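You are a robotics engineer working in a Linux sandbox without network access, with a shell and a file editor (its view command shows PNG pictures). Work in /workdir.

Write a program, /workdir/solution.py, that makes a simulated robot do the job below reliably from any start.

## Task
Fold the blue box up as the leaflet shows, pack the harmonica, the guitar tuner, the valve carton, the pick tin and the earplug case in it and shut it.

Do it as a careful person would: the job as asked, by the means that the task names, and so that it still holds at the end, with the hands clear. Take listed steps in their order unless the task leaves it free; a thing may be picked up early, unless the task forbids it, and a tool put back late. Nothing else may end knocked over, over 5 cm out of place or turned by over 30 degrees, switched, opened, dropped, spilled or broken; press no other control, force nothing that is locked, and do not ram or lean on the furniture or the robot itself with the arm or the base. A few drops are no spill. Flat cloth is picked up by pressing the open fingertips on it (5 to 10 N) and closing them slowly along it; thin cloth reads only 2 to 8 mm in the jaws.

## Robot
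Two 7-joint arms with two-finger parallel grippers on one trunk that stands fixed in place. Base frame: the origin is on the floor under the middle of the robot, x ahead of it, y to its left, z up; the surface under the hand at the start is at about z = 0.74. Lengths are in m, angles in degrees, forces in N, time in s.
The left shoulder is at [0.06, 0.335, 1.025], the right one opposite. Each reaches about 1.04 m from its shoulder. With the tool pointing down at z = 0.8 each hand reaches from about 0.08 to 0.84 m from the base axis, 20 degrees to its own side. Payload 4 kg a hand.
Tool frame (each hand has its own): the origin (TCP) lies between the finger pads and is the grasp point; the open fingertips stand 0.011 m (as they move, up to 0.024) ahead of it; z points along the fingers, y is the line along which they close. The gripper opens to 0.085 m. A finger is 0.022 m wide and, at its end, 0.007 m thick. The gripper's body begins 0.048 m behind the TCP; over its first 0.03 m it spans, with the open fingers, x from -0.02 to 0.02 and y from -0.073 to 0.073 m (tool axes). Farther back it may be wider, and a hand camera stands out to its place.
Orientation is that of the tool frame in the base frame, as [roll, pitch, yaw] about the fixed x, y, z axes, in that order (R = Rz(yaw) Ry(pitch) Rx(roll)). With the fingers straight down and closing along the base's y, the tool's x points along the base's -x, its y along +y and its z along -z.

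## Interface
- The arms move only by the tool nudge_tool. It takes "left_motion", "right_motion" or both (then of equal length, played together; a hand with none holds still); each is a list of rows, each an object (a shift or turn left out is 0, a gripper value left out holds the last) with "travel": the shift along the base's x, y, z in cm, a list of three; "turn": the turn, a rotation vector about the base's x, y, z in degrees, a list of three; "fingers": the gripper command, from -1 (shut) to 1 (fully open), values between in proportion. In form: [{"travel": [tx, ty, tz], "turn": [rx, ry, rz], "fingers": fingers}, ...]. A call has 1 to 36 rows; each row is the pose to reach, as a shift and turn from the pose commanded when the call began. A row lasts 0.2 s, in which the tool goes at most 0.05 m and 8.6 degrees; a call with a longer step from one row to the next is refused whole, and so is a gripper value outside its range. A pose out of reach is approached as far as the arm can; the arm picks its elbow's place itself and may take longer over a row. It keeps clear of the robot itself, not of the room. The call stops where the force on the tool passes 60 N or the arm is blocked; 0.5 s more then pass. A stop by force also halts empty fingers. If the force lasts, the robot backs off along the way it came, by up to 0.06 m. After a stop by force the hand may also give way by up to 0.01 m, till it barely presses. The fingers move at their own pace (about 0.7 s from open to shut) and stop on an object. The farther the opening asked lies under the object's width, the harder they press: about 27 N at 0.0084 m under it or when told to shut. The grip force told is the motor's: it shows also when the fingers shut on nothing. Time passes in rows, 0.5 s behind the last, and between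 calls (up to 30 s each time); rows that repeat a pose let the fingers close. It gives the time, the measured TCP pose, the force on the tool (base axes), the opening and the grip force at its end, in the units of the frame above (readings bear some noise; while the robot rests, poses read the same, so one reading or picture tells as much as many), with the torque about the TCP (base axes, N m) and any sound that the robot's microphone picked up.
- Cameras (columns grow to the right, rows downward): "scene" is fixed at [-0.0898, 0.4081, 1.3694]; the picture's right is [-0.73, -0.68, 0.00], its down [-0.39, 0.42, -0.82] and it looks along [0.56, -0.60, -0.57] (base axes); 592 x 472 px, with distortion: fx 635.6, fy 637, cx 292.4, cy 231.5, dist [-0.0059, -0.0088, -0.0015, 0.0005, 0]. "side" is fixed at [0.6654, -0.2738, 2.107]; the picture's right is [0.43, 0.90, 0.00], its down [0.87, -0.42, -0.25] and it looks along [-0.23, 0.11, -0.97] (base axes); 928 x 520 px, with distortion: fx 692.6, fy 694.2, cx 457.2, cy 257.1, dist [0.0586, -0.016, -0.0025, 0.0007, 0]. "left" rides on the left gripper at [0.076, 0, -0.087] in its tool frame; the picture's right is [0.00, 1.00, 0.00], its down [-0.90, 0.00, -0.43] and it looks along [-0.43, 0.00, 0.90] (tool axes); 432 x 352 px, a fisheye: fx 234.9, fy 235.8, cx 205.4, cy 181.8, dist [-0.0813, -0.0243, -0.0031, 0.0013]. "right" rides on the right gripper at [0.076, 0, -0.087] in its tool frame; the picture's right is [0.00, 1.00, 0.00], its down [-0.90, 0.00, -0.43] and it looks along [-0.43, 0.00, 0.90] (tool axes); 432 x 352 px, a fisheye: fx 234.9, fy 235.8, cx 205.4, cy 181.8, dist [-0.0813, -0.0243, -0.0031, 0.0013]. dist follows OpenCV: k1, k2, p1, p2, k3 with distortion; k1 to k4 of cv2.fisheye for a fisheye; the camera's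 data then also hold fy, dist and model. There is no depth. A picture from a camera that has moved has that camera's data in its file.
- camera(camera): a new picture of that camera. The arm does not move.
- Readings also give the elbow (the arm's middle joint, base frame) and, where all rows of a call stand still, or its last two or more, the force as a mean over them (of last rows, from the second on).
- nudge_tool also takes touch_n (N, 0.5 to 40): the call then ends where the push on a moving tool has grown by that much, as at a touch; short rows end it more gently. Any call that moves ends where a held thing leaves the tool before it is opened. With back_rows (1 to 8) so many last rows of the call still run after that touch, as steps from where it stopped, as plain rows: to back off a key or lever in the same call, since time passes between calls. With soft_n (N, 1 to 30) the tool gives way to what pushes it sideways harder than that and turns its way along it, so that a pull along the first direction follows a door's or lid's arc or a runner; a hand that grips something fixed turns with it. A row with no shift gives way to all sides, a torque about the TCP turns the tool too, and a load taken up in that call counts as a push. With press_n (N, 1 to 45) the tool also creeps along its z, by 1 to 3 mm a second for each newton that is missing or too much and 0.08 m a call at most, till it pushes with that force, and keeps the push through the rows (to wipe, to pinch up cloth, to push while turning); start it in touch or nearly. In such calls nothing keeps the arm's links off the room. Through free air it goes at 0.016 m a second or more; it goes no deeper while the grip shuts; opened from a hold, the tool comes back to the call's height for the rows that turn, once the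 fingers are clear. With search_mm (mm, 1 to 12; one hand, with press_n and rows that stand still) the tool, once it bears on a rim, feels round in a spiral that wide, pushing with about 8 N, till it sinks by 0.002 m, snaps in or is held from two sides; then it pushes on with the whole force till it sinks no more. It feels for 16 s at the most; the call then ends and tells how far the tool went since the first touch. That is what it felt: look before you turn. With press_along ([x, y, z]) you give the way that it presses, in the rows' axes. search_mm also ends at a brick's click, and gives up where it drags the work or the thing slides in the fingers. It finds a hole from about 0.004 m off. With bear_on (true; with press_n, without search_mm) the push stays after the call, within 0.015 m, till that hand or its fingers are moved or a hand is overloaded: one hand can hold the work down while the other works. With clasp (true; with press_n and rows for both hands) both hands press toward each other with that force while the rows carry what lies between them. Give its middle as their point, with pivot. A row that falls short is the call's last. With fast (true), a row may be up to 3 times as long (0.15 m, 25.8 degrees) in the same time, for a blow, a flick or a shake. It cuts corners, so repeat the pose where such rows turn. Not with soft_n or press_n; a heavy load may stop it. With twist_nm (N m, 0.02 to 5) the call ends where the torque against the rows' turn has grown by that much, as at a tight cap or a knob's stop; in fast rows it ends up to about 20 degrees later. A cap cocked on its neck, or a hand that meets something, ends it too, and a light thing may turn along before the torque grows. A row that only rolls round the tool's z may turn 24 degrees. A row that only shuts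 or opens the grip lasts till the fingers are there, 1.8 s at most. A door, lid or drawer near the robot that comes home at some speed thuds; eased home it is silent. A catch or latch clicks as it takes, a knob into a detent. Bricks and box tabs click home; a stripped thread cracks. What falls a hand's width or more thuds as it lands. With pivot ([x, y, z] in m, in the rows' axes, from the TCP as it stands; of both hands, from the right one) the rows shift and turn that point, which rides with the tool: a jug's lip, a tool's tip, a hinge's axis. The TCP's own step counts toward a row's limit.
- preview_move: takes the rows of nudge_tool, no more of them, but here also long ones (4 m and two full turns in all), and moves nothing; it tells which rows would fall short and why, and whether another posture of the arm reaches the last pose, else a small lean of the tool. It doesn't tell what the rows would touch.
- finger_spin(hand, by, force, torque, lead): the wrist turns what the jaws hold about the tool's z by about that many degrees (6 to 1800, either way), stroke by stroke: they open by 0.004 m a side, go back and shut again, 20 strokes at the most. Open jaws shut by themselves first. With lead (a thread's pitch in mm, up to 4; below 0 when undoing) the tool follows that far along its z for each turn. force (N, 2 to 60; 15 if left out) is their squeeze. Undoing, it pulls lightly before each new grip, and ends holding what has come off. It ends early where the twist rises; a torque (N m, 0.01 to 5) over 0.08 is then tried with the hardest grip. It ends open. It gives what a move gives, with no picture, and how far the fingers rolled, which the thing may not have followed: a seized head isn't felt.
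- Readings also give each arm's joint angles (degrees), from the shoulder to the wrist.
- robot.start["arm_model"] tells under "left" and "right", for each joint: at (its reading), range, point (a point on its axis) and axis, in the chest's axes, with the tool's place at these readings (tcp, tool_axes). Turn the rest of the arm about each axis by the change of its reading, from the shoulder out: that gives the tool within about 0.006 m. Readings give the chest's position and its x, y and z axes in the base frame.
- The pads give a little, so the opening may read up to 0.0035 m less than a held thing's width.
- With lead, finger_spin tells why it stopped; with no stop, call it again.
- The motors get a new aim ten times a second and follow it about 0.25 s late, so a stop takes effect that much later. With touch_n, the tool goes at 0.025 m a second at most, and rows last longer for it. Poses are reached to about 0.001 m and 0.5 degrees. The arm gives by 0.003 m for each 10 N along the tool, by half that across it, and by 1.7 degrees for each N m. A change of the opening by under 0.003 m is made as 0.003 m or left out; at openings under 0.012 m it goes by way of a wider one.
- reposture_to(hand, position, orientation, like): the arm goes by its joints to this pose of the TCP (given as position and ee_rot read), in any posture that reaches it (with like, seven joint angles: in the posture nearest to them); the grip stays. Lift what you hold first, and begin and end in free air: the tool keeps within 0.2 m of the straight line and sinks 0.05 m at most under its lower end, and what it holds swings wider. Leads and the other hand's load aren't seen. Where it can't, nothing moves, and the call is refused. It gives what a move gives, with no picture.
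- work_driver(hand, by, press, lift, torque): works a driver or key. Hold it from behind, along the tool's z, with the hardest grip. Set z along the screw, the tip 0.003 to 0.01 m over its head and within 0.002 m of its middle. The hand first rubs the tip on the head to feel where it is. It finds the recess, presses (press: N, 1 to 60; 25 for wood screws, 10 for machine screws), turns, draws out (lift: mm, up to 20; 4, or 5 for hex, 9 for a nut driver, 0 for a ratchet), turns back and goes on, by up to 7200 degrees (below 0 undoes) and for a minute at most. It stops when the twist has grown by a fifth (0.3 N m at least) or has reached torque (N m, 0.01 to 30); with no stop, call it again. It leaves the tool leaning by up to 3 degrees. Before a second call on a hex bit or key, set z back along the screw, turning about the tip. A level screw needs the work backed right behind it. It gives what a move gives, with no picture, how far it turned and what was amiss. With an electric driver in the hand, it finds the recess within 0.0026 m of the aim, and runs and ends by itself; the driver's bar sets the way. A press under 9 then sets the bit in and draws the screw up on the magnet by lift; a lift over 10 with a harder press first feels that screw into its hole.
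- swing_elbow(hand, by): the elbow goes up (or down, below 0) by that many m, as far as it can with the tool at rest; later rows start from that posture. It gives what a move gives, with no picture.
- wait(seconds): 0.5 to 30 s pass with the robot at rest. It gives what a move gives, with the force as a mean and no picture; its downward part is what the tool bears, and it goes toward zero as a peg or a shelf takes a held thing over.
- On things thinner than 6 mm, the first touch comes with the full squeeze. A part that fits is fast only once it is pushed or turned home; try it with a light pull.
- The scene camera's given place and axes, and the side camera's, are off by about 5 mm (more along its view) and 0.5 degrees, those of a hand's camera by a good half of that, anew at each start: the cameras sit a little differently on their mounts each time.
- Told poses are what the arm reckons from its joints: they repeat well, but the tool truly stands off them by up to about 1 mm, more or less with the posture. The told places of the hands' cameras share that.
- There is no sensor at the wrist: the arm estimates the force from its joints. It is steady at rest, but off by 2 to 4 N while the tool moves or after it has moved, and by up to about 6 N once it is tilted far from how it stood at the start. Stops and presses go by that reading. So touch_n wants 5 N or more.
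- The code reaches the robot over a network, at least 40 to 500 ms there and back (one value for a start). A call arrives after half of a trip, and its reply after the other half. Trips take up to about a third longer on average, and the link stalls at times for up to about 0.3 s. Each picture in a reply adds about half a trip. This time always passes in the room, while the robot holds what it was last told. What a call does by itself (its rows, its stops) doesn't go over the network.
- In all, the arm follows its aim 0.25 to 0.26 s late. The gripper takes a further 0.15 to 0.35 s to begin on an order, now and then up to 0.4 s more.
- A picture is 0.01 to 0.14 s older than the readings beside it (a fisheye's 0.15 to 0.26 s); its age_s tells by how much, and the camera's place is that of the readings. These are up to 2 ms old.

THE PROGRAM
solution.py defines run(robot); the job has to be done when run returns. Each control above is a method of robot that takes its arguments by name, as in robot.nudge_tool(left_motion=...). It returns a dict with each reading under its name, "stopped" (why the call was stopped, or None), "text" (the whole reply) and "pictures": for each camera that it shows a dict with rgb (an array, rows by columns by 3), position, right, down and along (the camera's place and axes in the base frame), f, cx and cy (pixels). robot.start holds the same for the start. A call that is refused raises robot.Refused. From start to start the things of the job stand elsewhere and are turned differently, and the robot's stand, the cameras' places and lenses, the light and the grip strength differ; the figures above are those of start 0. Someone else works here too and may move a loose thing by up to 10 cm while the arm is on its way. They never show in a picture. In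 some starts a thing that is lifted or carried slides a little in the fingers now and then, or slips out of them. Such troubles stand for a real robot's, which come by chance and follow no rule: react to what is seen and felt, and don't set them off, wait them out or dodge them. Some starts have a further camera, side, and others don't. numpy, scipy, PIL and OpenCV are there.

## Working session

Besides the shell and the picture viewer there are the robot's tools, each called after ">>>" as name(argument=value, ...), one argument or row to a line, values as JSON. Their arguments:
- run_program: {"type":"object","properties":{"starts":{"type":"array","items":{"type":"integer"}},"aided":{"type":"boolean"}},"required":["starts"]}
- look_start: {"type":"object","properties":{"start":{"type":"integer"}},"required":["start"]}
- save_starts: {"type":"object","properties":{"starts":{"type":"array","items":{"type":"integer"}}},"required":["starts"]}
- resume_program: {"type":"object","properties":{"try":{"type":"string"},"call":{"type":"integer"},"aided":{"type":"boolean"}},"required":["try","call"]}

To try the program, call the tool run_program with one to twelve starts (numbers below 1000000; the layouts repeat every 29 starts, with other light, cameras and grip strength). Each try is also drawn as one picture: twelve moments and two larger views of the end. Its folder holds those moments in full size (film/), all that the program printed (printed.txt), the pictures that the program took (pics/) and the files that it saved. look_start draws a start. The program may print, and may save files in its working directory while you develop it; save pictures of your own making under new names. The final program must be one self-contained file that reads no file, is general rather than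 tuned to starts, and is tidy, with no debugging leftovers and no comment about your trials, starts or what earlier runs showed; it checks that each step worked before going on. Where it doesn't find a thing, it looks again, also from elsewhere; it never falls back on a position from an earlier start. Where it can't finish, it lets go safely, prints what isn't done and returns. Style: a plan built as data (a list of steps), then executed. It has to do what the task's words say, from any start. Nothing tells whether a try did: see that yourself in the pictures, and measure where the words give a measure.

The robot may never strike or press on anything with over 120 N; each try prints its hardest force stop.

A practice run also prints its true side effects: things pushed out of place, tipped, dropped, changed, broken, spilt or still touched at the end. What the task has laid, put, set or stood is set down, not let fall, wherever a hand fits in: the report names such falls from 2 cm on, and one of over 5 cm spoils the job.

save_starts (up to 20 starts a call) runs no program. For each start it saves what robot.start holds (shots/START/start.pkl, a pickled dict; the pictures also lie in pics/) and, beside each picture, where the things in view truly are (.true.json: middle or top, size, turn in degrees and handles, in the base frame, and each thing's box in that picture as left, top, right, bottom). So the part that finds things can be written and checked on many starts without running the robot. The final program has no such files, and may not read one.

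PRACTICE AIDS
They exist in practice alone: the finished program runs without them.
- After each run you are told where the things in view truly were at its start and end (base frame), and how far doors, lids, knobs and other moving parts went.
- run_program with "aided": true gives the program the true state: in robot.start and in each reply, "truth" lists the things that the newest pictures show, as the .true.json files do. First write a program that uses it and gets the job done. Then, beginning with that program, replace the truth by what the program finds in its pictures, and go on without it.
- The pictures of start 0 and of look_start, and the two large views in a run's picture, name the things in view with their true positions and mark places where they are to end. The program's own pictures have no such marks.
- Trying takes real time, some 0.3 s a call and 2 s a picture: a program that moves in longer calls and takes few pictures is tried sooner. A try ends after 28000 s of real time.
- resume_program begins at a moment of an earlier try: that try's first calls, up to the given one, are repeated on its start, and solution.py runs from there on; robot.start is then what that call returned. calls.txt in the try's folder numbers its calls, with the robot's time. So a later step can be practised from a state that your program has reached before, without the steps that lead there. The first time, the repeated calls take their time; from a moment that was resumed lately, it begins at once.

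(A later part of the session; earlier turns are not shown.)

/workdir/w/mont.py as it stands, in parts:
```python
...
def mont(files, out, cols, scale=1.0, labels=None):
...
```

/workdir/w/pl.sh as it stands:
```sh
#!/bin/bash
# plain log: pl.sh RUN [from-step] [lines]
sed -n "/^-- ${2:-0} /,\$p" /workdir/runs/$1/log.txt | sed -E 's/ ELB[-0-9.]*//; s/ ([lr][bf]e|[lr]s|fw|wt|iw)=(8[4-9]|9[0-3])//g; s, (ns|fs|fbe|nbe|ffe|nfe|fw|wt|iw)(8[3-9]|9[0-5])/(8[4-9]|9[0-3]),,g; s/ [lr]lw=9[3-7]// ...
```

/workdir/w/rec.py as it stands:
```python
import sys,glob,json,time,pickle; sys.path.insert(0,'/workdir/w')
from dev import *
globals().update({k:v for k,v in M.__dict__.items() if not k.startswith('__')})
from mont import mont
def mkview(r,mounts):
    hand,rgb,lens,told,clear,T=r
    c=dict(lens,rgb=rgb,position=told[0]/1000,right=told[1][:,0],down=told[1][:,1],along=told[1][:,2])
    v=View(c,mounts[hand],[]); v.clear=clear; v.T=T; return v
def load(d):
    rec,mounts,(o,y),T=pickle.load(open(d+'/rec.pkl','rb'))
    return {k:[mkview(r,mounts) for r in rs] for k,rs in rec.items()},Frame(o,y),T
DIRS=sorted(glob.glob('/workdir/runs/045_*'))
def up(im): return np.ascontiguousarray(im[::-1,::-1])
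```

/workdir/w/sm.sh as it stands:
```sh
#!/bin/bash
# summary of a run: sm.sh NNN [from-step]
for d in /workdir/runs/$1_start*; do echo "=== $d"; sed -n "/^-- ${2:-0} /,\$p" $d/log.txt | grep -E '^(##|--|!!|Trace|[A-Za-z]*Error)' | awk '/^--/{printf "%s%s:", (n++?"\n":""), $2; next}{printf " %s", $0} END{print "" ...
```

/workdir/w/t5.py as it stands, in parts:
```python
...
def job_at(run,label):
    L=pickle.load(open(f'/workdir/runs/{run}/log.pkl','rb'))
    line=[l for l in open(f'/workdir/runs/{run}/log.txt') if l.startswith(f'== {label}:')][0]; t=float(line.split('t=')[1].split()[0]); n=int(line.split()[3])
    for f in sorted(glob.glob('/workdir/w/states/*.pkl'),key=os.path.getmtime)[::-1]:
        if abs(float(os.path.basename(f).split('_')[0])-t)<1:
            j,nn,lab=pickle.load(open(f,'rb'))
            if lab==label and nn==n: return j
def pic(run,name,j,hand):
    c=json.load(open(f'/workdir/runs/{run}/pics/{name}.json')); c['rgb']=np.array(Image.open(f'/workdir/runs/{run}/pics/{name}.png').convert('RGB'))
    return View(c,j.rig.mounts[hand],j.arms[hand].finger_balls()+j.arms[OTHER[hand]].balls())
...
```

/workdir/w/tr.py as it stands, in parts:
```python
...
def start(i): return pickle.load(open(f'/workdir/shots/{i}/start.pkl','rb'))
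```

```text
truly, at the start (base frame, m): blue box middle [0.423, -0.178, 0.741], turned 154.0 degrees; harmonica middle [0.334, 0.234, 0.749], turned 53.0 degrees; blue box inside top [0.422, -0.179, 0.743], turned 154.0 degrees; guitar tuner middle [0.436, 0.252, 0.748], turned 101.0 degrees; valve carton middle [0.459, 0.087, 0.752], turned 12.0 degrees; pick tin middle [0.557, 0.087, 0.749], turned -94.0 degrees; earplug case middle [0.513, 0.181, 0.749], turned 91.0 degrees; folded orange t-shirt middle [0.413, 0.49, 0.771], turned -89.0 degrees; orange t-shirt middle [0.665, 0.445, 0.778], its own corners (two of the hem, then the upper outer ends) [[0.653, 0.426, 0.745], [0.662, 0.477, 0.746], [0.635, 0.533, 0.745], [0.726, 0.395, 0.745]], the middle of its top edge [0.658, 0.47, 0.813], 18% lying open; folded orange t-shirt middle [0.423, 0.495, 0.75], turned -91.0 degrees; card tray middle [0.665, 0.455, 0.762], turned -90.0 degrees; blue box left side middle [0.534, -0.231, 0.741], turned to 0.0 degrees (shut 90.0, open 0.0); blue box left front ear middle [0.58, -0.134, 0.741], turned to -0.0 degrees (shut 90.0, open 0.0); blue box front wall middle [0.47, -0.08, 0.741], turned to -0.0 degrees (shut 90.0, open 0.0); blue box wall top middle [0.483, -0.053, 0.741], turned to -0.0 degrees (shut 90.0, open 0.0); blue box left back ear middle [0.488, -0.328, 0.741], turned to 0.0 degrees (shut 90.0, open 0.0)
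truly, at the end (base frame, m): blue box middle [0.468, -0.171, 0.741], turned -177.0 degrees; harmonica middle [0.42, -0.044, 0.749], turned 22.0 degrees; blue box inside top [0.468, -0.173, 0.743], turned -177.0 degrees; guitar tuner middle [0.492, -0.154, 0.751], turned 94.0 degrees; valve carton middle [0.444, -0.158, 0.755], turned -86.0 degrees; pick tin middle [0.406, -0.174, 0.752], turned -86.0 degrees; earplug case middle [0.535, -0.166, 0.752], turned 94.0 degrees; blue box wall top middle [0.464, -0.093, 0.794], turned to 92.2 degrees (shut 90.0, open 0.0); blue box lid flap middle [0.482, -0.416, 0.892], turned to 45.5 degrees (shut 90.0, open 0.0); blue box right lid wing middle [0.389, -0.349, 0.84], turned to 97.2 degrees (shut 90.0, open 0.0); blue box lid middle [0.479, -0.354, 0.822], turned to 0.1 degrees (shut 90.0, open 0.0); blue box left lid wing middle [0.568, -0.339, 0.84], turned to 95.6 degrees (shut 90.0, open 0.0); blue box front wall middle [0.464, -0.089, 0.768], turned to 89.5 degrees (shut 90.0, open 0.0); blue box inner wall middle [0.464, -0.097, 0.768], turned to 87.0 degrees (shut 90.0, open 0.0); blue box right front ear middle [0.397, -0.097, 0.768], turned to 89.6 degrees (shut 90.0, open 0.0); blue box left front ear middle [0.531, -0.089, 0.768], turned to 89.6 degrees (shut 90.0, open 0.0)
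truly, parts that move: blue box left side turns from 90 (shut) to 0 (open) degrees: 0 at the start, 0 to 146.5 on the way, 89.6 at the end; blue box left front ear turns from 90 (shut) to 0 (open) degrees: -0 at the start, -27.9 to 145.2 on the way, 89.6 at the end; blue box front wall turns from 90 (shut) to 0 (open) degrees: -0 at the start, -0.1 to 90.5 on the way, 89.5 at the end; blue box wall top turns from 90 (shut) to 0 (open) degrees: -0 at the start, -0 to 95 on the way, 92.2 at the end; blue box left back ear turns from 90 (shut) to 0 (open) degrees: 0 at the start, -27.9 to 147.9 on the way, 87.2 at the end; blue box inner wall turns from 90 (shut) to 0 (open) degrees: -0 at the start, -0 to 144.3 on the way, 87 at the end; blue box back wall turns from 90 (shut) to 0 (open) degrees: -0 at the start, -0.5 to 83.9 on the way, 38.5 at the end; blue box right front ear turns from 90 (shut) to 0 (open) degrees: -0 at the start, -28 to 146.8 on the way, 89.6 at the end
NOT DONE 26 pack the harmonica ['it is not seen in its place']

start 98: the program ran to its end; ended at 1306 s after 542 calls; force stops 0; side effects: none; picture: runs/058_start98/film.png
truly, at the start (base frame, m): blue box middle [0.478, -0.213, 0.741], turned -172.0 degrees; harmonica middle [0.437, 0.082, 0.749], turned -44.0 degrees; blue box inside top [0.478, -0.215, 0.743], turned -172.0 degrees; guitar tuner middle [0.562, 0.113, 0.748], turned -98.0 degrees; valve carton middle [0.672, 0.093, 0.752], turned 95.0 degrees; pick tin middle [0.61, 0.215, 0.749], turned 142.0 degrees; earplug case middle [0.49, 0.196, 0.749], turned -110.0 degrees; blue box left side middle [0.6, -0.197, 0.741], turned to 0.0 degrees (shut 90.0, open 0.0); blue box front wall middle [0.463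, -0.106, 0.741], turned to -0.0 degrees (shut 90.0, open 0.0); blue box wall top middle [0.46, -0.076, 0.741], turned to -0.0 degrees (shut 90.0, open 0.0); blue box left front ear middle [0.586, -0.09, 0.741], turned to -0.0 degrees (shut 90.0, open 0.0); blue box back wall middle [0.492, -0.32, 0.741], turned to -0.0 degrees (shut 90.0, open 0.0); blue box inner wall middle [0.456, -0.047, 0.741], turned to -0.0 degrees (shut 90.0, open 0.0); blue box left back ear middle [0.614, -0.304, 0.741], turned to 0.0 degrees (shut 90.0, open 0.0); blue box right side middle [0.355, -0.229, 0.741], turned to 0.0 degrees (shut 90.0, open 0.0); blue box right front ear middle [0.342, -0.123, 0.741], turned to -0.0 degrees (shut 90.0, open 0.0)
truly, at the end (base frame, m): blue box middle [0.478, -0.155, 0.741], turned -176.0 degrees; harmonica middle [0.478, -0.209, 0.752], turned 4.0 degrees; blue box inside top [0.478, -0.157, 0.743], turned -176.0 degrees; guitar tuner middle [0.502, -0.139, 0.751], turned -87.0 degrees; valve carton middle [0.454, -0.142, 0.755], turned 93.0 degrees; pick tin middle [0.416, -0.161, 0.752], turned 93.0 degrees; earplug case middle [0.541, -0.153, 0.752], turned -86.0 degrees; blue box wall top middle [0.473, -0.077, 0.794], turned to 90.5 degrees (shut 90.0, open 0.0); blue box front wall middle [0.473, -0.073, 0.768], turned to 89.5 degrees (shut 90.0, open 0.0); blue box inner wall middle [0.473, -0.08, 0.768], turned to 90.0 degrees (shut 90.0, open 0.0); blue box lid middle [0.479, -0.162, 0.792], turned to 94.2 degrees (shut 90.0, open 0.0); blue box lid flap middle [0.474, -0.084, 0.767], turned to 84.2 degrees (shut 90.0, open 0.0); blue box right front ear middle [0.406, -0.081, 0.768], turned to 89.6 degrees (shut 90.0, open 0.0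); blue box left front ear middle [0.54, -0.072, 0.768], turned to 89.6 degrees (shut 90.0, open 0.0); blue box back wall middle [0.484, -0.237, 0.768], turned to 87.8 degrees (shut 90.0, open 0.0); blue box right back ear middle [0.416, -0.238, 0.768], turned to 89.5 degrees (shut 90.0, open 0.0)
truly, parts that move: blue box left side turns from 90 (shut) to 0 (open) degrees: 0 at the start, 0 to 145.2 on the way, 89.6 at the end; blue box front wall turns from 90 (shut) to 0 (open) degrees: -0 at the start, -0.1 to 90.6 on the way, 89.5 at the end; blue box wall top turns from 90 (shut) to 0 (open) degrees: -0 at the start, -0 to 95.1 on the way, 90.5 at the end; blue box left front ear turns from 90 (shut) to 0 (open) degrees: -0 at the start, -25.1 to 147.3 on the way, 89.6 at the end; blue box back wall turns from 90 (shut) to 0 (open) degrees: -0 at the start, -0.6 to 90.5 on the way, 87.8 at the end; blue box inner wall turns from 90 (shut) to 0 (open) degrees: -0 at the start, -0 to 154.3 on the way, 90 at the end; blue box left back ear turns from 90 (shut) to 0 (open) degrees: 0 at the start, -25.1 to 147.3 on the way, 89.5 at the end; blue box right side turns from 90 (shut) to 0 (open) degrees: 0 at the start, 0 to 145.2 on the way, 89.6 at the end
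done t=1306 wall=1670

start 99: the program ran to its end; ended at 1340 s after 540 calls; force stops 0; side effects: none; picture: runs/058_start99/film.png
truly, at the start (base frame, m): blue box middle [0.462, -0.189, 0.741], turned 168.0 degrees; harmonica middle [0.353, 0.102, 0.749], turned -70.0 degrees; blue box inside top [0.462, -0.19, 0.743], turned 168.0 degrees; guitar tuner middle [0.584, 0.086, 0.748], turned -11.0 degrees; valve carton middle [0.462, 0.259, 0.752], turned -59.0 degrees; pick tin middle [0.493, 0.107, 0.749], turned 121.0 degrees; earplug case middle [0.339, 0.341, 0.749], turned -156.0 degrees; blue box front wall middle [0.484, -0.083, 0.741], turned to -0.0 degrees (shut 90.0, open 0.0); blue box wall top middle [0.49, -0.053, 0.741], turned to -0.0 degrees (shut 90.0, open 0.0); blue box inner wall middle [0.496, -0.025, 0.741], turned to -0.0 degrees (shut 90.0, open 0.0); blue box right front ear middle [0.364, -0.058, 0.741], turned to -0.0 degrees (shut 90.0, open 0.0); blue box right side middle [0.342, -0.163, 0.741], turned to 0.0 degrees (shut 90.0, open 0.0); blue box left front ear middle [0.605, -0.109, 0.741], turned to -0.0 degrees (shut 90.0, open 0.0); folded orange t-shirt middle [0.413, 0.54, 0.771], turned -89.0 degrees; orange t-shirt middle [0.665, 0.494, 0.778], its own corners (two of the hem, then the upper outer ends) [[0.653, 0.475, 0.745], [0.662, 0.527, 0.746], [0.636, 0.583, 0.745], [0.726, 0.445, 0.745]], the middle of its top edge [0.658, 0.52, 0.813], 18% lying open; blue box left side middle [0.583, -0.214, 0.741], turned to 0.0 degrees (shut 90.0, open 0.0)
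truly, at the end (base frame, m): blue box middle [0.477, -0.121, 0.741], turned -176.0 degrees; harmonica middle [0.476, -0.172, 0.752], turned 3.0 degrees; guitar tuner middle [0.499, -0.103, 0.751], turned -88.0 degrees; valve carton middle [0.451, -0.106, 0.755], turned -87.0 degrees; pick tin middle [0.414, -0.124, 0.752], turned 93.0 degrees; earplug case middle [0.54, -0.116, 0.752], turned -87.0 degrees; blue box wall top middle [0.472, -0.043, 0.795], turned to 90.0 degrees (shut 90.0, open 0.0); blue box front wall middle [0.472, -0.039, 0.768], turned to 89.5 degrees (shut 90.0, open 0.0); blue box inner wall middle [0.472, -0.046, 0.768], turned to 90.5 degrees (shut 90.0, open 0.0); blue box lid flap middle [0.472, -0.05, 0.772], turned to 85.8 degrees (shut 90.0, open 0.0); blue box lid middle [0.477, -0.128, 0.794], turned to 92.6 degrees (shut 90.0, open 0.0); blue box right front ear middle [0.405, -0.047, 0.768], turned to 89.6 degrees (shut 90.0, open 0.0); blue box back wall middle [0.482, -0.203, 0.768], turned to 87.7 degrees (shut 90.0, open 0.0); blue box left back ear middle [0.549, -0.195, 0.768], turned to 89.5 degrees (shut 90.0, open 0.0); blue box right lid wing middle [0.387, -0.13, 0.774], turned to 96.1 degrees (shut 90.0, open 0.0); blue box left lid wing middle [0.567, -0.119, 0.774], turned to 95.9 degrees (shut 90.0, open 0.0)
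truly, parts that move: blue box front wall turns from 90 (shut) to 0 (open) degrees: -0 at the start, -0.1 to 90.5 on the way, 89.5 at the end; blue box wall top turns from 90 (shut) to 0 (open) degrees: -0 at the start, -0 to 95 on the way, 90 at the end; blue box inner wall turns from 90 (shut) to 0 (open) degrees: -0 at the start, -0 to 149.3 on the way, 90.5 at the end; blue box right front ear turns from 90 (shut) to 0 (open) degrees: -0 at the start, -28.1 to 147 on the way, 89.6 at the end; blue box right side turns from 90 (shut) to 0 (open) degrees: 0 at the start, 0 to 146.9 on the way, 89.6 at the end; blue box left front ear turns from 90 (shut) to 0 (open) degrees: -0 at the start, -25.3 to 145.6 on the way, 89.6 at the end; blue box left side turns from 90 (shut) to 0 (open) degrees: 0 at the start, 0 to 145.3 on the way, 89.6 at the end; blue box back wall turns from 90 (shut) to 0 (open) degrees: -0 at the start, -0.8 to 90.5 on the way, 87.7 at the end
done t=1340 wall=1776
```

```bash
cd /workdir/w; grep -H '!!' ../runs/058_*/log.txt | sed 's,../runs/058_start,,; s/log.txt:!! Failed://' | cut -c1-130 | uniq -c; echo; ./pl.sh 058_start113 3 12 | cut -c1-190; echo; ./pl.sh 058_start91 21 26
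```

```text
      3 113/ the left hand was stopped: out of reach
      1 95/ the right hand was stopped: out of reach
      3 95/ it is not in sight
      1 96/ the left hand was stopped: stopped in row 22 (left hand): the held thing left the tool; the commanded pose is now the measured
      2 96/ the fingers met something on the way down

-- 3 fold up the far side
68 R[-167.4 -0.1 7.9] F[-1 -1 0] box[0.1 0.7]-0 
69 L[24.4 -48.6 117.5] F[0 0 0] box[0.1 0.7]-0 rfe=-7 left hand out of reach, approached as far as the arm can: row 7 (row 7: joint 7 at its end (1 is at the should
!! Failed: the left hand was stopped: out of reach
70 L[10. -210.2 201.3] F[0 0 -1] box[0.1 0.7]-0 
71 R[10.2 69.4 219.8] F[-1 1 0] box[0.1 0.7]-0 rbe=-7 rfe=-7
72 box[0.1 0.7]-0 rbe=-7 rfe=-7
74 box[0.1 0.7]-0 rbe=-7 rfe=-7
## box(391,-241,180) err(-0.1,-1.0,0.3) out 0.07 0.07 fs-1/0
fold up the far side: the far side stands at -1 degrees
76 R[-167.7 -0.6 7.9] F[-2 -1 1] box[0.2 0.7]-0 
77 L[25. -43.4 114.7] F[0 0 -1] box[0.2 0.7]-0 rfe=-7 left hand out of reach, approached as far as the arm can: row 7 (row 7: joint 7 at its end (1 is at the should

-- 21 fold up the back wall
337 R[-0. 307.1 99.6] F[1 1 -1] w62.1 box[-0.5 -0.9]0 llw=98 lf=50 rlw=98
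338 L[-20. 34.5 12.7] F[-1 -2 1] box[-0.5 -0.9]0 lf=50
339 L[-20.8 35.2 4.9] F[0 -3 21] box[-0.5 -0.9]0 lf=50
340 R[0.2 306.6 20.5] F[1 0 0] w62.1 box[-0.5 -0.9]0 lf=50
341 R[-0.6 287.3 21.8] F[0 -1 1] w2.8 box[-0.5 -0.9]0 lf=89
342 R[0.6 222.4 166.1] F[-1 -2 -4] w2.8 box[-0.5 0.1]0 bw=37 lid=11 lf=55
343 R[0.4 126.1 216.8] F[1 1 -5] w2.8 box[-0.5 0.1]0 bw=68 lf=45
344 R[0.4 77. 222.5] F[0 1 -2] w2.8 box[-0.5 0.1]0 bw=82 lf=41
345 box[-0.5 0.1]0 bw=82 lf=41
346 R[0.1 228.3 166.7] F[0 -2 -3] w2.8 box[-0.5 0.1]0 bw=44 lf=46
347 R[0.8 228. 167.7] F[1 2 0] w29.9 box[-0.5 0.1]0 bw=40 lf=48
348 R[0.4 227.2 217.2] F[0 1 0] w29.9 box[-0.5 0.1]0 bw=37 lf=48
349 L[9.6 -210.3 199. ] F[0 -1 1] box[-0.5 0.1]0 llw=98 lf=48 rlw=98
350 R[9.8 70.3 219.3] F[1 0 0] box[-0.5 0.1]0 bw=37 llw=98 lf=48 rlw=98
351 box[-0.5 0.1]0 bw=37 llw=98 lf=48 rlw=98
353 box[-0.5 0.1]0 bw=37 llw=98 lf=48 rlw=98
## box(476,-122,184) err(0.5,0.4,-0.5) out 0.13 0.07 fwg97/98 nw100/98 flap44/48 bw37/37 lid1/0
== 21: call 354 t=873 wall=1262 bw=37 llw=98 lf=48 rlw=98
-- 22 pack the guitar tuner
355 R[9.8 271. 249.5] F[0 0 0] box[-0.5 -0.4]0 llw=98 lf=48 rlw=98
356 L[-18. -211.8 285.1] F[-1 -1 0] box[-0.5 -0.4]0 bw=37 llw=98 lf=48 rlw=98
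357 box[-0.5 -0.4]0 bw=37 llw=98 lf=48 rlw=98
## see300 0.75 [-3 2]
359 L[-232.4 -333.3 135. ] F[-1 -1 0] w85.1 box[-0.5 -0.4]0 bw=37 llw=98 lf=48 rlw=98
360 box[-0.5 -0.4]0 bw=37 llw=98 lf=48 rlw=98
```

```bash
cd /workdir/w; ./pl.sh 058_start95 21 24; echo; ./pl.sh 058_start96 26 200 | grep -v '^[0-9]* box' | cut -c1-140 | head -40
```

```text
-- 21 fold up the back wall
348 R[-0.3 306. 100.1] F[0 -2 1] w62.3 box[0.5 -1. ]1 lf=52
349 L[-20.9 33.8 14.5] F[-2 2 -2] box[0.5 -1. ]1 lf=52
350 L[-20.3 33.9 5.5] F[-2 0 17] box[0.5 -1. ]1 lf=52
351 R[-0.4 305.8 21.2] F[-1 0 1] w62.3 box[0.5 -1. ]1 lf=52
352 R[-0.7 286.7 21.1] F[-2 -1 3] w2.8 box[0.5 -1. ]1 lf=89
353 R[-0.2 222.1 165.8] F[-1 -4 -4] w2.8 box[0.5 -1. ]-0 bw=38 lid=10 lf=55
354 R[-0. 124.1 217.2] F[1 -3 -9] w2.8 box[-0.2 0.2]1 bw=70 lf=44
355 R[-0.1 107.7 220. ] F[1 -2 -7] w3.2 box[-0.2 0.2]1 bw=75 lf=43 right hand out of reach, approached as far as the arm can: row 2 (row 2: the arm would meet the other arm; sho
!! Failed: the right hand was stopped: out of reach
356 L[8.9 -211.6 200.1] F[-2 3 -2] box[-0.8 -53.9]1/tilt7 bw=52 lid=5 lf=60
357 R[-1. 106.3 223.1] F[0 -1 -1] w70.0 box[-1.4 -56.8]1 lid=-1 lf=52
358 R[10. 69.6 221.1] F[-2 -2 1] box[-1.4 -56.8]1 lid=-1 lf=52
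359 box[-1.4 -56.8]1 lid=-1 lf=52
361 box[-1.4 -56.8]1 lid=-1 lf=52
## box(411,35,193) err(-0.4,-0.6,0.1) out 0.11 0.11 fwg96/96 nw99/97 flap43/52 bw23/52 lid0/-1
== 21: call 362 t=908 wall=1309 lid=-1 lf=52
-- 22 pack the guitar tuner
363 R[9.7 269.4 251.2] F[-1 -1 0] box[0.4 0.6]-0 lid=-1 lf=52
364 L[-80.9 -39. 285.9] F[-2 1 -3] box[0.4 0.6]-0 lid=-1 lf=52
365 box[0.4 0.6]-0 lid=-1 lf=52
## see300 0.85 [-1 2]
367 L[-137.4 -55.5 136.3] F[-2 0 -3] w85.1 box[0.4 0.6]-0 lid=-1 lf=52
368 box[0.4 0.6]-0 lid=-1 lf=52

-- 26 pack the harmonica
468 R[10.8 270.5 250.3] F[1 2 0] box[-0.5 -0.7]-1 lf=46
469 L[-28.3 -260.5 288.9] F[2 1 -1] box[-0.5 -0.7]-1 bw=38 lf=46
## see300 0.73 [1 -5]
472 L[94. -437.7 139.1] F[3 1 0] w85.0 box[-0.5 -0.7]-1 bw=38 lf=46
## see120 0.62 [3 -1]
475 L[110.7 -411.6 64.4] F[3 0 -2] w85.0 box[-0.5 -0.7]-1 bw=38 lf=46
## see120 0.79 [2 -2]
478 L[111. -411.2 31.9] F[2 1 -2] w40.7 box[-0.5 -0.7]-1 bw=38 lf=46
479 L[111. -411.5 4.3] F[3 1 0] w40.7 box[-0.5 -0.7]-1 bw=38 lf=46
480 L[111.2 -411.7 3. ] F[2 1 0] w28.1 box[-0.5 -0.7]-1 bw=38 lf=46
481 L[111. -411.9 11.7] F[3 0 -2] w28.1 box[-0.5 -0.7]-1 bw=38 lf=46
482 L[35.7 -96.4 74.8] F[1 -1 -2] w17.6 box[-0.5 -0.7]-1 lf=46 stopped in row 22 (left hand): the held thing left the tool; the commanded po
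!! Failed: the left hand was stopped: stopped in row 22 (left hand): the held thing left the tool; the commanded pose is now the measured on
483 L[9.8 -209.6 200.5] F[3 1 0] box[-0.5 -0.7]-1 lf=46
484 R[9.7 69.7 265. ] F[0 2 1] box[-0.5 -0.7]-1 lf=46
## box(468,-172,184) err(0.4,1.0,0.5) out 0.10 0.08 fwg95/96 nw98/97 flap45/46 bw39/38 lid-0/0
pack the harmonica: it is not seen in its place
489 R[9.9 270.1 250.1] F[2 0 0] box[-0.4 -1. ]-1 lf=46
490 L[-28.9 -261.3 288. ] F[2 2 -2] box[-0.4 -1. ]-1 bw=38 lf=46
## see300 0.38 [0 -1]
493 L[69.3 -122.3 137.9] F[0 0 -1] w85.3 box[-0.4 -1. ]-1 lf=46
## see120 0.62 [2 -1]
496 L[41.9 -130.7 64.5] F[0 0 -2] w85.3 box[-0.4 -1. ]-1 lf=46
## see120 0.73 [1 0]
499 L[42.5 -130.8 31.3] F[2 0 -1] w41.0 box[-0.4 -1. ]-1 lf=46
500 L[41.8 -129.7 9.9] F[3 -2 0] w41.0 box[-0.4 -1. ]-1 lf=46 stopped in row 6 (left hand): the force on the tool changed by as much as was 
!! Failed: the fingers met something on the way down
501 L[10. -211.5 200.2] F[1 0 -1] box[-0.4 -1. ]-1 lf=46
502 R[10.3 69.7 264.7] F[1 3 1] box[-0.4 -1. ]-1 lf=46
## box(467,-172,184) err(0.6,0.9,0.6) out 0.10 0.08 fwg95/96 nw98/97 flap46/46 bw39/38 lid-0/0
pack the harmonica: it is not seen in its place
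507 R[9.9 269.4 249.9] F[-1 0 1] box[-0.6 -0.9]-1 lf=46
508 L[-29.3 -261.5 287.6] F[3 0 -2] box[-0.6 -0.9]-1 bw=38 lf=46
## see300 0.45 [-1 -2]
511 L[68.2 -124. 137.7] F[0 -1 -1] w85.3 box[-0.6 -0.9]-1 lf=46
## see120 0.68 [2 -1]
514 L[41.8 -132.2 63.3] F[3 0 -1] w85.3 box[-0.6 -0.9]-1 lf=46
## see120 0.69 [1 0]
517 L[41.9 -131.7 30.6] F[3 -1 -1] w40.7 box[-0.6 -0.9]-1 lf=46
```

```bash
cd /workdir/w; ./pl.sh 058_start91 22 60 | grep -v '^[0-9]* box' | cut -c1-150 | sed -n '6,24p'; python3 - <<'E'
import pickle,numpy as np
np.set_printoptions(precision=0,suppress=True,linewidth=200)
L=pickle.load(open('/workdir/runs/058_start113/log.pkl','rb'))
for name,kw,o,aims in L[-26:-18]:
    print(name,np.array(o['left_position'])*1000,np.array(o['left_joint angles']),o['left_ee_rot'])
st=pickle.load(open('/workdir/shots/1/start.pkl','rb')); print(st['arm_model']['left']['range'])
E
./sm.sh 058 22 400 | sed -n '/start95$/,/^===.*96/p' | cut -c1-700
```

```text
## see120 0.89 [0 -1]
362 L[-260.2 -338.4 60.2] F[-2 -1 1] w85.1 box[-0.5 -0.4]0 bw=37 llw=98 lf=48 rlw=98
## see120 0.79 [0 0]
365 L[-260.6 -338.2 28. ] F[-1 -1 0] w50.4 box[-0.5 -0.4]0 bw=37 llw=98 lf=48 rlw=98
366 L[-260.2 -338.2 2.5] F[-1 -1 0] w50.4 box[-0.5 -0.4]0 bw=37 llw=98 lf=48 rlw=98
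367 L[-260.3 -338.4 1. ] F[-1 -1 0] w36.1 box[-0.5 -0.4]0 bw=37 llw=98 lf=48 rlw=98
368 L[-260.6 -338.1 9.1] F[0 0 -1] w36.1 box[-0.5 -0.4]0 bw=37 llw=98 lf=48 rlw=98
369 L[-23.7 -18.2 73.4] F[-1 -1 0] w36.1 box[155.9 99.1]4 llw=98 lid=-1 lf=48
## held guitar tuner [0.4 0.3 -7.3] tilt 0 w36.1
372 L[-24. -18.3 21.2] F[0 0 -1] w36.1 box[155.9 99.1]4 llw=98 lid=-1 lf=48
373 L[-24.3 -18. 4.7] F[0 -1 0] w36.1 box[155.9 99.1]4 llw=98 lid=-1 lf=48
374 L[-24.3 -18. 5.7] F[0 -1 0] w42.8 box[155.9 99.1]4 llw=98 lid=-1 lf=48
375 L[-24. -19.1 72.9] F[-1 -1 -1] w42.8 box[155.9 99.1]4 llw=98 lid=-1 lf=48
376 L[9.8 -210.2 198.9] F[-1 -1 0] box[144.7 111.8]-10 bw=33 llw=98 lid=-1 lf=48 rlw=98
377 R[10.1 70.3 263.7] F[0 1 0] box[144.7 111.8]-10 llw=98
382 L[9.5 -209.8 198.6] F[-1 -1 1] box[144.7 111.8]-10 llw=98
383 R[10. 70.4 264. ] F[0 1 0] box[144.7 111.8]-10 llw=98
388 L[9.7 -209.8 198.8] F[0 -1 1] box[144.7 111.8]-10 llw=98
389 R[10. 70.4 264. ] F[0 1 0] box[144.7 111.8]-10 llw=98
nudge_tool [332. -99. 957.] [ 101.   38.   81.  109.  112.  -65. -175.] [155.0, -4.4, 0.9]
nudge_tool [333. -99. 957.] [ 101.   38.   81.  109.  112.  -65. -175.] [155.0, -4.3, 0.9]
nudge_tool [333. -99. 957.] [ 101.   38.   81.  109.  112.  -65. -175.] [155.0, -4.3, 0.9]
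nudge_tool [333. -99. 957.] [ 101.   38.   81.  109.  112.  -65. -175.] [155.0, -4.3, 0.9]
nudge_tool [381. -20. 962.] [  85.   36.   78.  108.  116.  -73. -165.] [155.0, 0.2, 0.0]
nudge_tool [381. -20. 962.] [  85.   36.   78.  108.  116.  -73. -165.] [155.1, 0.1, 0.0]
wait [381. -20. 962.] [  85.   36.   78.  108.  116.  -73. -165.] [155.1, 0.1, 0.0]
wait [381. -20. 962.] [  85.   36.   78.  108.  116.  -73. -165.] [155.1, 0.1, 0.0]
[[-175.0, 175.0], [-126.0, 126.0], [-175.0, 175.0], [2.0, 145.0], [-175.0, 175.0], [-117.0, 117.0], [-175.0, 175.0]]
=== /workdir/runs/058_start95
22: see300 0.85 [-1  2] see120 0.90 [-2  0] see120 0.85 [-2  0] held guitar tuner [-2.7 -0.1 -6. ] tilt 0 w36.0 box(412,33,193) err(-0.4,0.7,0.1) 0.11 0.12 fwg95/96 nw98/97 flap45/52 bw22/24 lid1/-1
23: see300 0.15 [290  -4] see300 0.64 [-1  0] see120 0.04 [44  1] see300 0.09 [ 27 255] see300 0.18 [ 9 13] see300 0.22 [10  4] see120 0.06 [42  2] see300 0.15 [285 -29] see300 0.14 [289  -8] see300 0.08 [282 -53] see300 0.08 [274 -26] see300 0.15 [274 -55] !! Failed: it is not in sight box(412,33,193) err(-0.3,0.9,0.1) 0.11 0.13 fwg95/96 nw98/97 flap46/52 bw22/24 lid1/-1 see300 0.16 [289 -23] see
=== /workdir/runs/058_start96
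```

View /workdir/runs/058_start91/film.png

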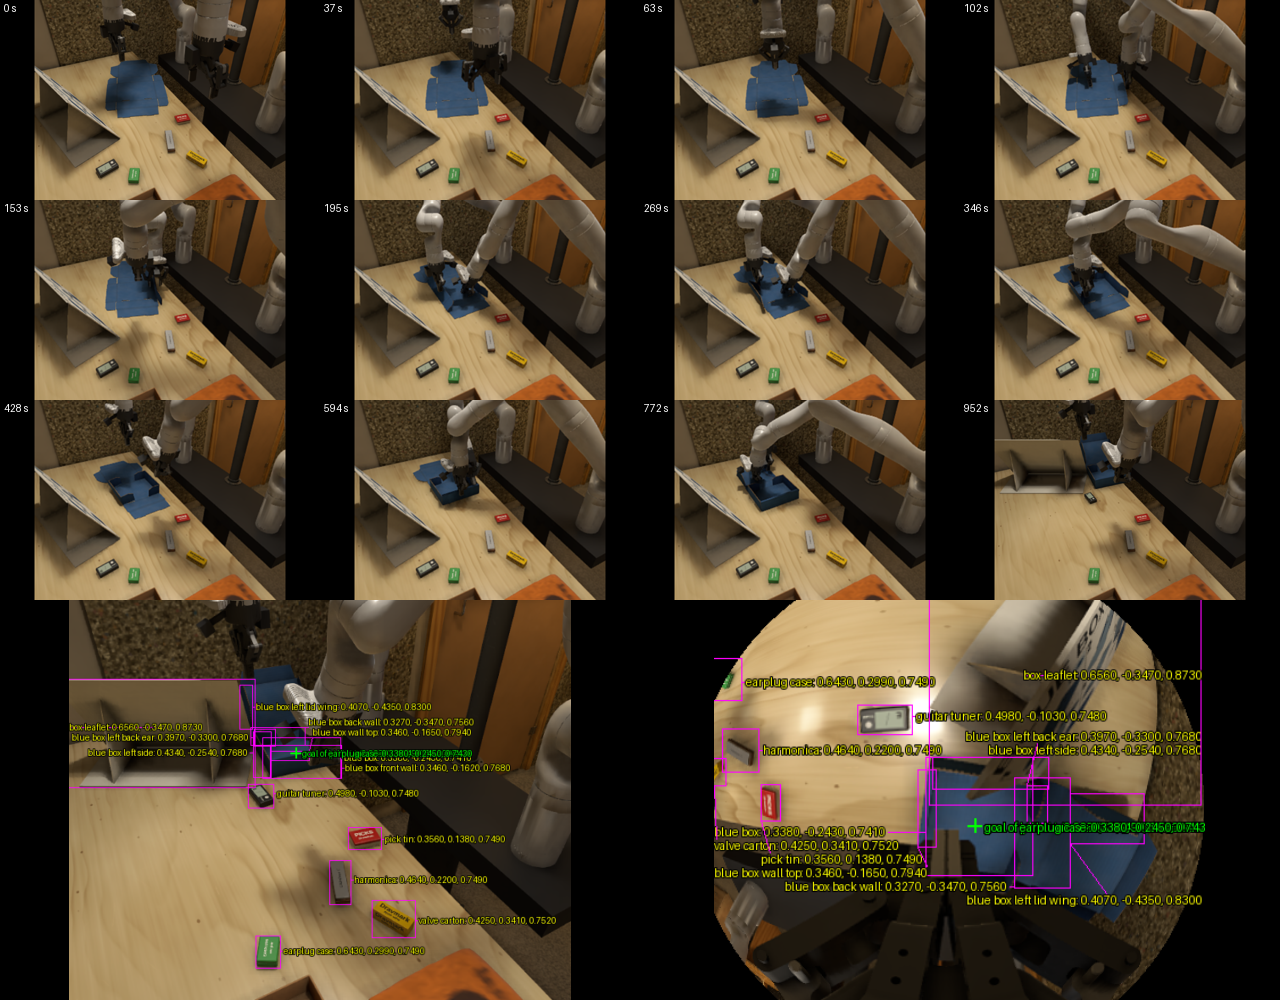

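```bash
cd /workdir/w; python3 - <<'E'
import json,glob,numpy as np,pickle
np.set_printoptions(precision=0,suppress=True,linewidth=200)
first=True
for k in range(29):
    T={}
    for g in glob.glob(f'/workdir/shots/{k}/**/*.true.json',recursive=True):
        t=json.load(open(g)); t=t if isinstance(t,list) else t.get('things',t)
        for x in t: T[x['name']]=x
    l=T.get('box leaflet')
    if not l: print(k,'no leaflet'); continue
    if first: print({a:b for a,b in l.items() if a!='box'}); first=False
    c=np.array(l['centre'])*1000; y=np.radians(l['yaw']); u=np.array([np.cos(y),np.sin(y)]); v=np.array([-u[1],u[0]])
    out=[]
    for n in ('harmonica','guitar tuner','valve carton','pick tin','earplug case'):
        if n in T:
            d=np.array(T[n]['centre'][:2])*1000-c[:2]; a,b=d@u,d@v
            if b>-190 : out.append(f"{n[:4]}({a:.0f},{b:.0f})")
    print(k,c[:2],round(l['yaw']),*out)
for r in ('058_start113','058_start95','058_start101','058_start94'):
    L=pickle.load(open(f'/workdir/runs/{r}/log.pkl','rb'))
    js=[(np.array(o['left_joint angles']),np.array(o['left_elbow'])*1000) for n,kw,o,a in L if n=='wait' and abs(o['left_position'][2]-0.962)<0.006]
    print(r); 
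    for j,e in js[::max(1,len(js)//4)]: print('  ',j,e)
E
```

```text
{'name': 'box leaflet', 'centre': [0.752, -0.189, 0.873], 'size': [0.42, 0.193, 0.265], 'yaw': -95.0, 'tilt': 0, 'foot_top_z': [0.74, 1.005]}
0 [ 752. -189.] -95
1 no leaflet
2 [ 788. -244.] -83 guit(-399,-117)
3 no leaflet
4 [779. -57.] -73 guit(-293,22) earp(-380,-26)
5 no leaflet
6 no leaflet
7 no leaflet
8 [744. -53.] -96
9 [ 806. -188.] -77 pick(-324,-181)
10 no leaflet
11 no leaflet
12 no leaflet
13 no leaflet
14 no leaflet
15 no leaflet
16 no leaflet
17 no leaflet
18 no leaflet
19 no leaflet
20 [ 702. -166.] -106
21 no leaflet
22 no leaflet
23 no leaflet
24 no leaflet
25 no leaflet
26 [ 708. -335.] -94
27 no leaflet
28 no leaflet
058_start113
   [ 32.  20. -21. 107.  -9.  33. -53.] [ 181.  261. 1422.]
   [ 101.   38.   81.  109.  112.  -65. -175.] [  19.   67. 1351.]
   [  87.   47.   93.  109.  108.  -88. -159.] [  86.   19. 1307.]
   [  87.   45.   91.  109.  109.  -85. -160.] [  86.   27. 1316.]
058_start95
   [ -5.  27. -21.  95. -18.  59.   6.] [ 251.  351. 1399.]
   [ -7.  14. -22. 114. -25.  48.  -1.] [ 161.  349. 1433.]
   [ -6.  14. -21. 114. -25.  48.  -0.] [ 161.  347. 1433.]
   [ 22.   5.  22. 125. -35.  50.  10.] [  96.  322. 1444.]
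058_start101
   [ 36.   8. -18. 122.  -6.  26. -74.] [ 107.  303. 1442.]
   [ 15.  21. -31. 107.  -9.  35. -46.] [ 201.  298. 1420.]
   [-11.  25. -45. 106.  -6.  43. -28.] [ 226.  370. 1409.]
   [ 11.  14. -16. 114. -26.  41. -15.] [ 158.  316. 1434.]
058_start94
   [ -4.  28. -22.  95. -18.  54.  -5.] [ 251.  349. 1399.]
   [  1.  22. -23. 104. -20.  46. -12.] [ 214.  333. 1416.]
   [ -7.  24. -36. 104. -12.  44. -20.] [ 226.  358. 1410.]
   [  9.  19.  -8. 106. -28.  50.  -2.] [ 195.  313. 1423.]
```

```bash
cd /workdir/w; cat t5.py | head -30; ls states | wc -l; du -sh states ../runs; df -h /workdir | tail -1
```

```text
from rec import *
from PIL import Image
def job_at(run,label):
    L=pickle.load(open(f'/workdir/runs/{run}/log.pkl','rb'))
    line=[l for l in open(f'/workdir/runs/{run}/log.txt') if l.startswith(f'== {label}:')][0]; t=float(line.split('t=')[1].split()[0]); n=int(line.split()[3])
    for f in sorted(glob.glob('/workdir/w/states/*.pkl'),key=os.path.getmtime)[::-1]:
        if abs(float(os.path.basename(f).split('_')[0])-t)<1:
            j,nn,lab=pickle.load(open(f,'rb'))
            if lab==label and nn==n: return j
def pic(run,name,j,hand):
    c=json.load(open(f'/workdir/runs/{run}/pics/{name}.json')); c['rgb']=np.array(Image.open(f'/workdir/runs/{run}/pics/{name}.png').convert('RGB'))
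    return View(c,j.rig.mounts[hand],j.arms[hand].finger_balls()+j.arms[OTHER[hand]].balls())
def last(run,j): return [pic(run,os.path.basename(sorted(glob.glob(f'/workdir/runs/{run}/pics/*_{h}.png'),key=lambda f:int(os.path.basename(f).split('_')[0]))[-1])[:-4],j,h) for h in HANDS]
def diff(v,box,ang):
    d=v.drawn(box,ang); im=np.dstack([v.blue,np.minimum(d,v.blue),d])*255*(0.4+0.6*v.clear[...,None]); return im.astype('u1')
if __name__=='__main__':
    j=job_at('050_start45',15); V=last('050_start45',j); ims=[]
    good={**j.angles,'front wall':90,'wall top':90,'inner wall':90,'near front ear':90}
    for v in V:
        print(v.misfit(j.box,j.angles),v.misfit(j.box,good))
        ims+=[v.rgb[...,::-1].astype('u1'),diff(v,j.box,j.angles),diff(v,j.box,good)]
    mont(ims,'/workdir/w/a.png',3,1.2)
    j=job_at('050_start53',13); im=cv2.cvtColor((255-j.obstacles*200).astype('u1'),cv2.COLOR_GRAY2BGR); cv2.imwrite('/workdir/w/b.png',cv2.resize(up(im),None,fx=2,fy=2))
695
202M	states
1.2G	../runs
/dev/vda        252G  2.9G   79G   4% /
```

```bash
cd /workdir/w; cat rec.py | head -12; cat mont.py | head -16; cat > t15.py <<'E'
from t5 import *
runs=sorted(glob.glob('/workdir/runs/058_*')+glob.glob('/workdir/runs/056_*'))
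ims=[]; maps={}
for r in runs:
    r=os.path.basename(r); j=job_at(r,0); k=int(r.split('start')[1]); maps[k]=(j.obstacles,j.box)
    im=cv2.cvtColor((255-j.obstacles*200).astype('u1'),cv2.COLOR_GRAY2BGR)
    im=np.ascontiguousarray(im[::-1,::-1]); cv2.putText(im,f'{k}/{k%29}',(5,230),0,.6,(0,0,255),2); ims.append(im)
pickle.dump(maps,open('maps.pkl','wb'))
mont(ims,'/workdir/w/a.png',5,0.8)
E
python3 t15.py
```

```text
import sys,glob,json,time,pickle; sys.path.insert(0,'/workdir/w')
from dev import *
globals().update({k:v for k,v in M.__dict__.items() if not k.startswith('__')})
from mont import mont
def mkview(r,mounts):
    hand,rgb,lens,told,clear,T=r
    c=dict(lens,rgb=rgb,position=told[0]/1000,right=told[1][:,0],down=told[1][:,1],along=told[1][:,2])
    v=View(c,mounts[hand],[]); v.clear=clear; v.T=T; return v
def load(d):
    rec,mounts,(o,y),T=pickle.load(open(d+'/rec.pkl','rb'))
    return {k:[mkview(r,mounts) for r in rs] for k,rs in rec.items()},Frame(o,y),T
DIRS=sorted(glob.glob('/workdir/runs/045_*'))
import sys, cv2, numpy as np
def mont(files, out, cols, scale=1.0, labels=None):
    ims=[cv2.imread(f) if isinstance(f,str) else f for f in files]
    ims=[cv2.resize(i,None,fx=scale,fy=scale,interpolation=cv2.INTER_AREA if scale<1 else cv2.INTER_CUBIC) for i in ims]
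    h=max(i.shape[0] for i in ims); w=max(i.shape[1] for i in ims)
    rows=(len(ims)+cols-1)//cols
    M=np.zeros((rows*h,cols*w,3),np.uint8)
    for k,i in enumerate(ims):
        i=i.copy()
        lab=labels[k] if labels else (files[k].split('/')[-1] if isinstance(files[k],str) else str(k))
        cv2.putText(i,lab,(3,14),cv2.FONT_HERSHEY_SIMPLEX,0.45,(0,255,255),1)
        M[(k//cols)*h:(k//cols)*h+i.shape[0],(k%cols)*w:(k%cols)*w+i.shape[1]]=i
    cv2.imwrite(out,M)
if __name__=='__main__':
    mont(sys.argv[4:],sys.argv[1],int(sys.argv[2]),float(sys.argv[3]))
```

View /workdir/w/a.png

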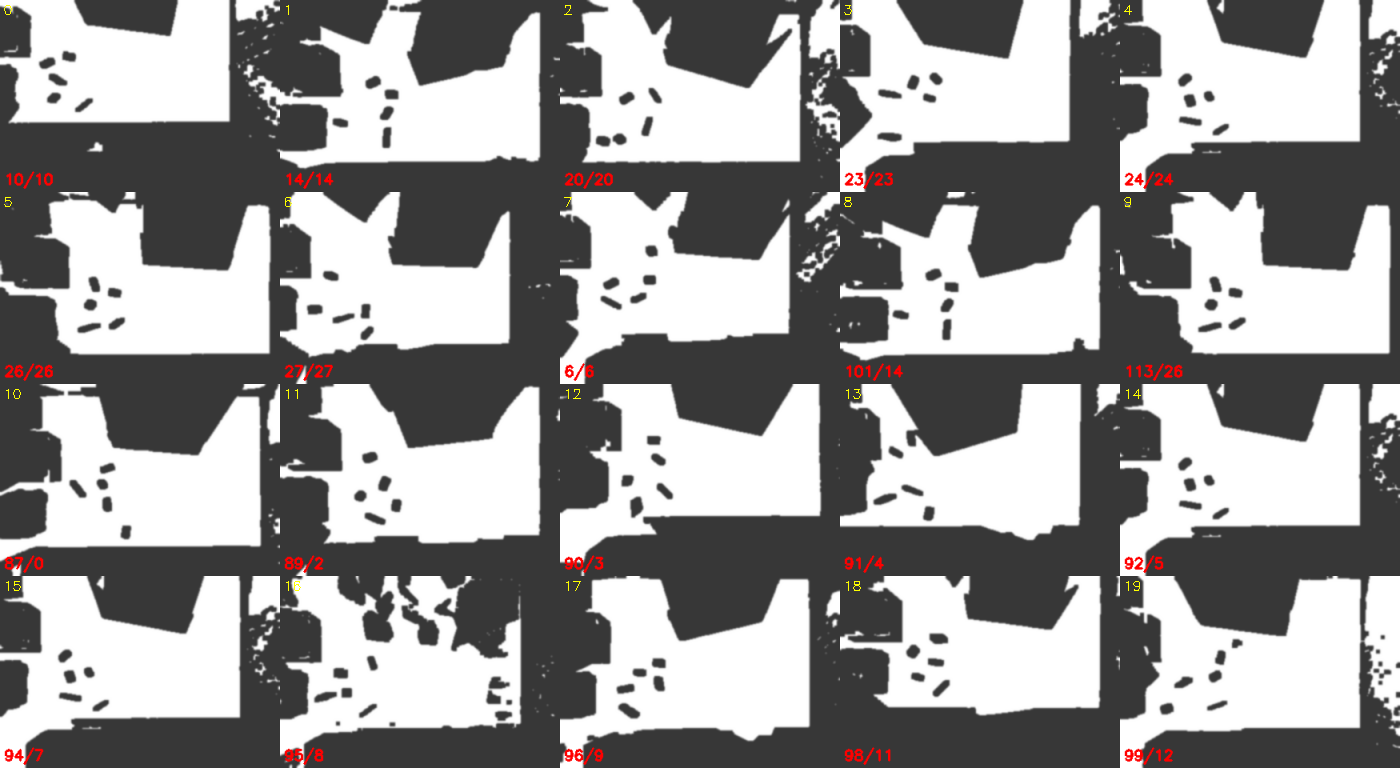

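```bash
cd /workdir/w; ls ../runs/058_start95/pics/*.png | wc -l; python3 - <<'E'
from t5 import *
run='058_start95'; j=job_at(run,0)
fs=sorted(glob.glob(f'/workdir/runs/{run}/pics/*.png'),key=lambda f:int(os.path.basename(f).split('_')[0]))
names=[os.path.basename(f)[:-4] for f in fs]; print(names[:14],names[58:75])
hands=[n for n in names if n.split('_')[1] in HANDS]
ims=[]
for n in [hands[2],hands[4],hands[8]]+hands[58:64]:
    v=pic(run,n,j,n.split('_')[1]); ims.append(v.rgb[...,::-1].astype('u1'))
    red,blue=v.logs[...,0]-v.logs[...,1],v.logs[...,2]-v.logs[...,1]
    print(n,'wood est',(red-v.hue[0])[0,0].round(2),(blue-v.hue[1])[0,0].round(2))
mont(ims,'/workdir/w/a.png',3,1.0)
E
```

```text
99
['000_scene', '000_left', '000_right', '000_side', '007_right', '011_right', '018_right', '022_right', '026_right', '031_left', '035_left', '039_left', '043_left', '048_left'] ['417_left', '420_left', '427_left', '435_left', '437_right', '442_left', '445_left', '448_left', '451_left', '454_left', '457_left', '461_left', '464_left', '467_left', '470_left', '474_left', '476_right']
007_right wood est 0.2 -0.23
018_right wood est 0.26 -0.37
035_left wood est 0.16 -0.38
427_left wood est 0.15 -0.37
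435_left wood est 0.16 -0.37
437_right wood est 0.26 -0.36
442_left wood est 0.16 -0.37
445_left wood est 0.16 -0.36
448_left wood est 0.15 -0.36
```

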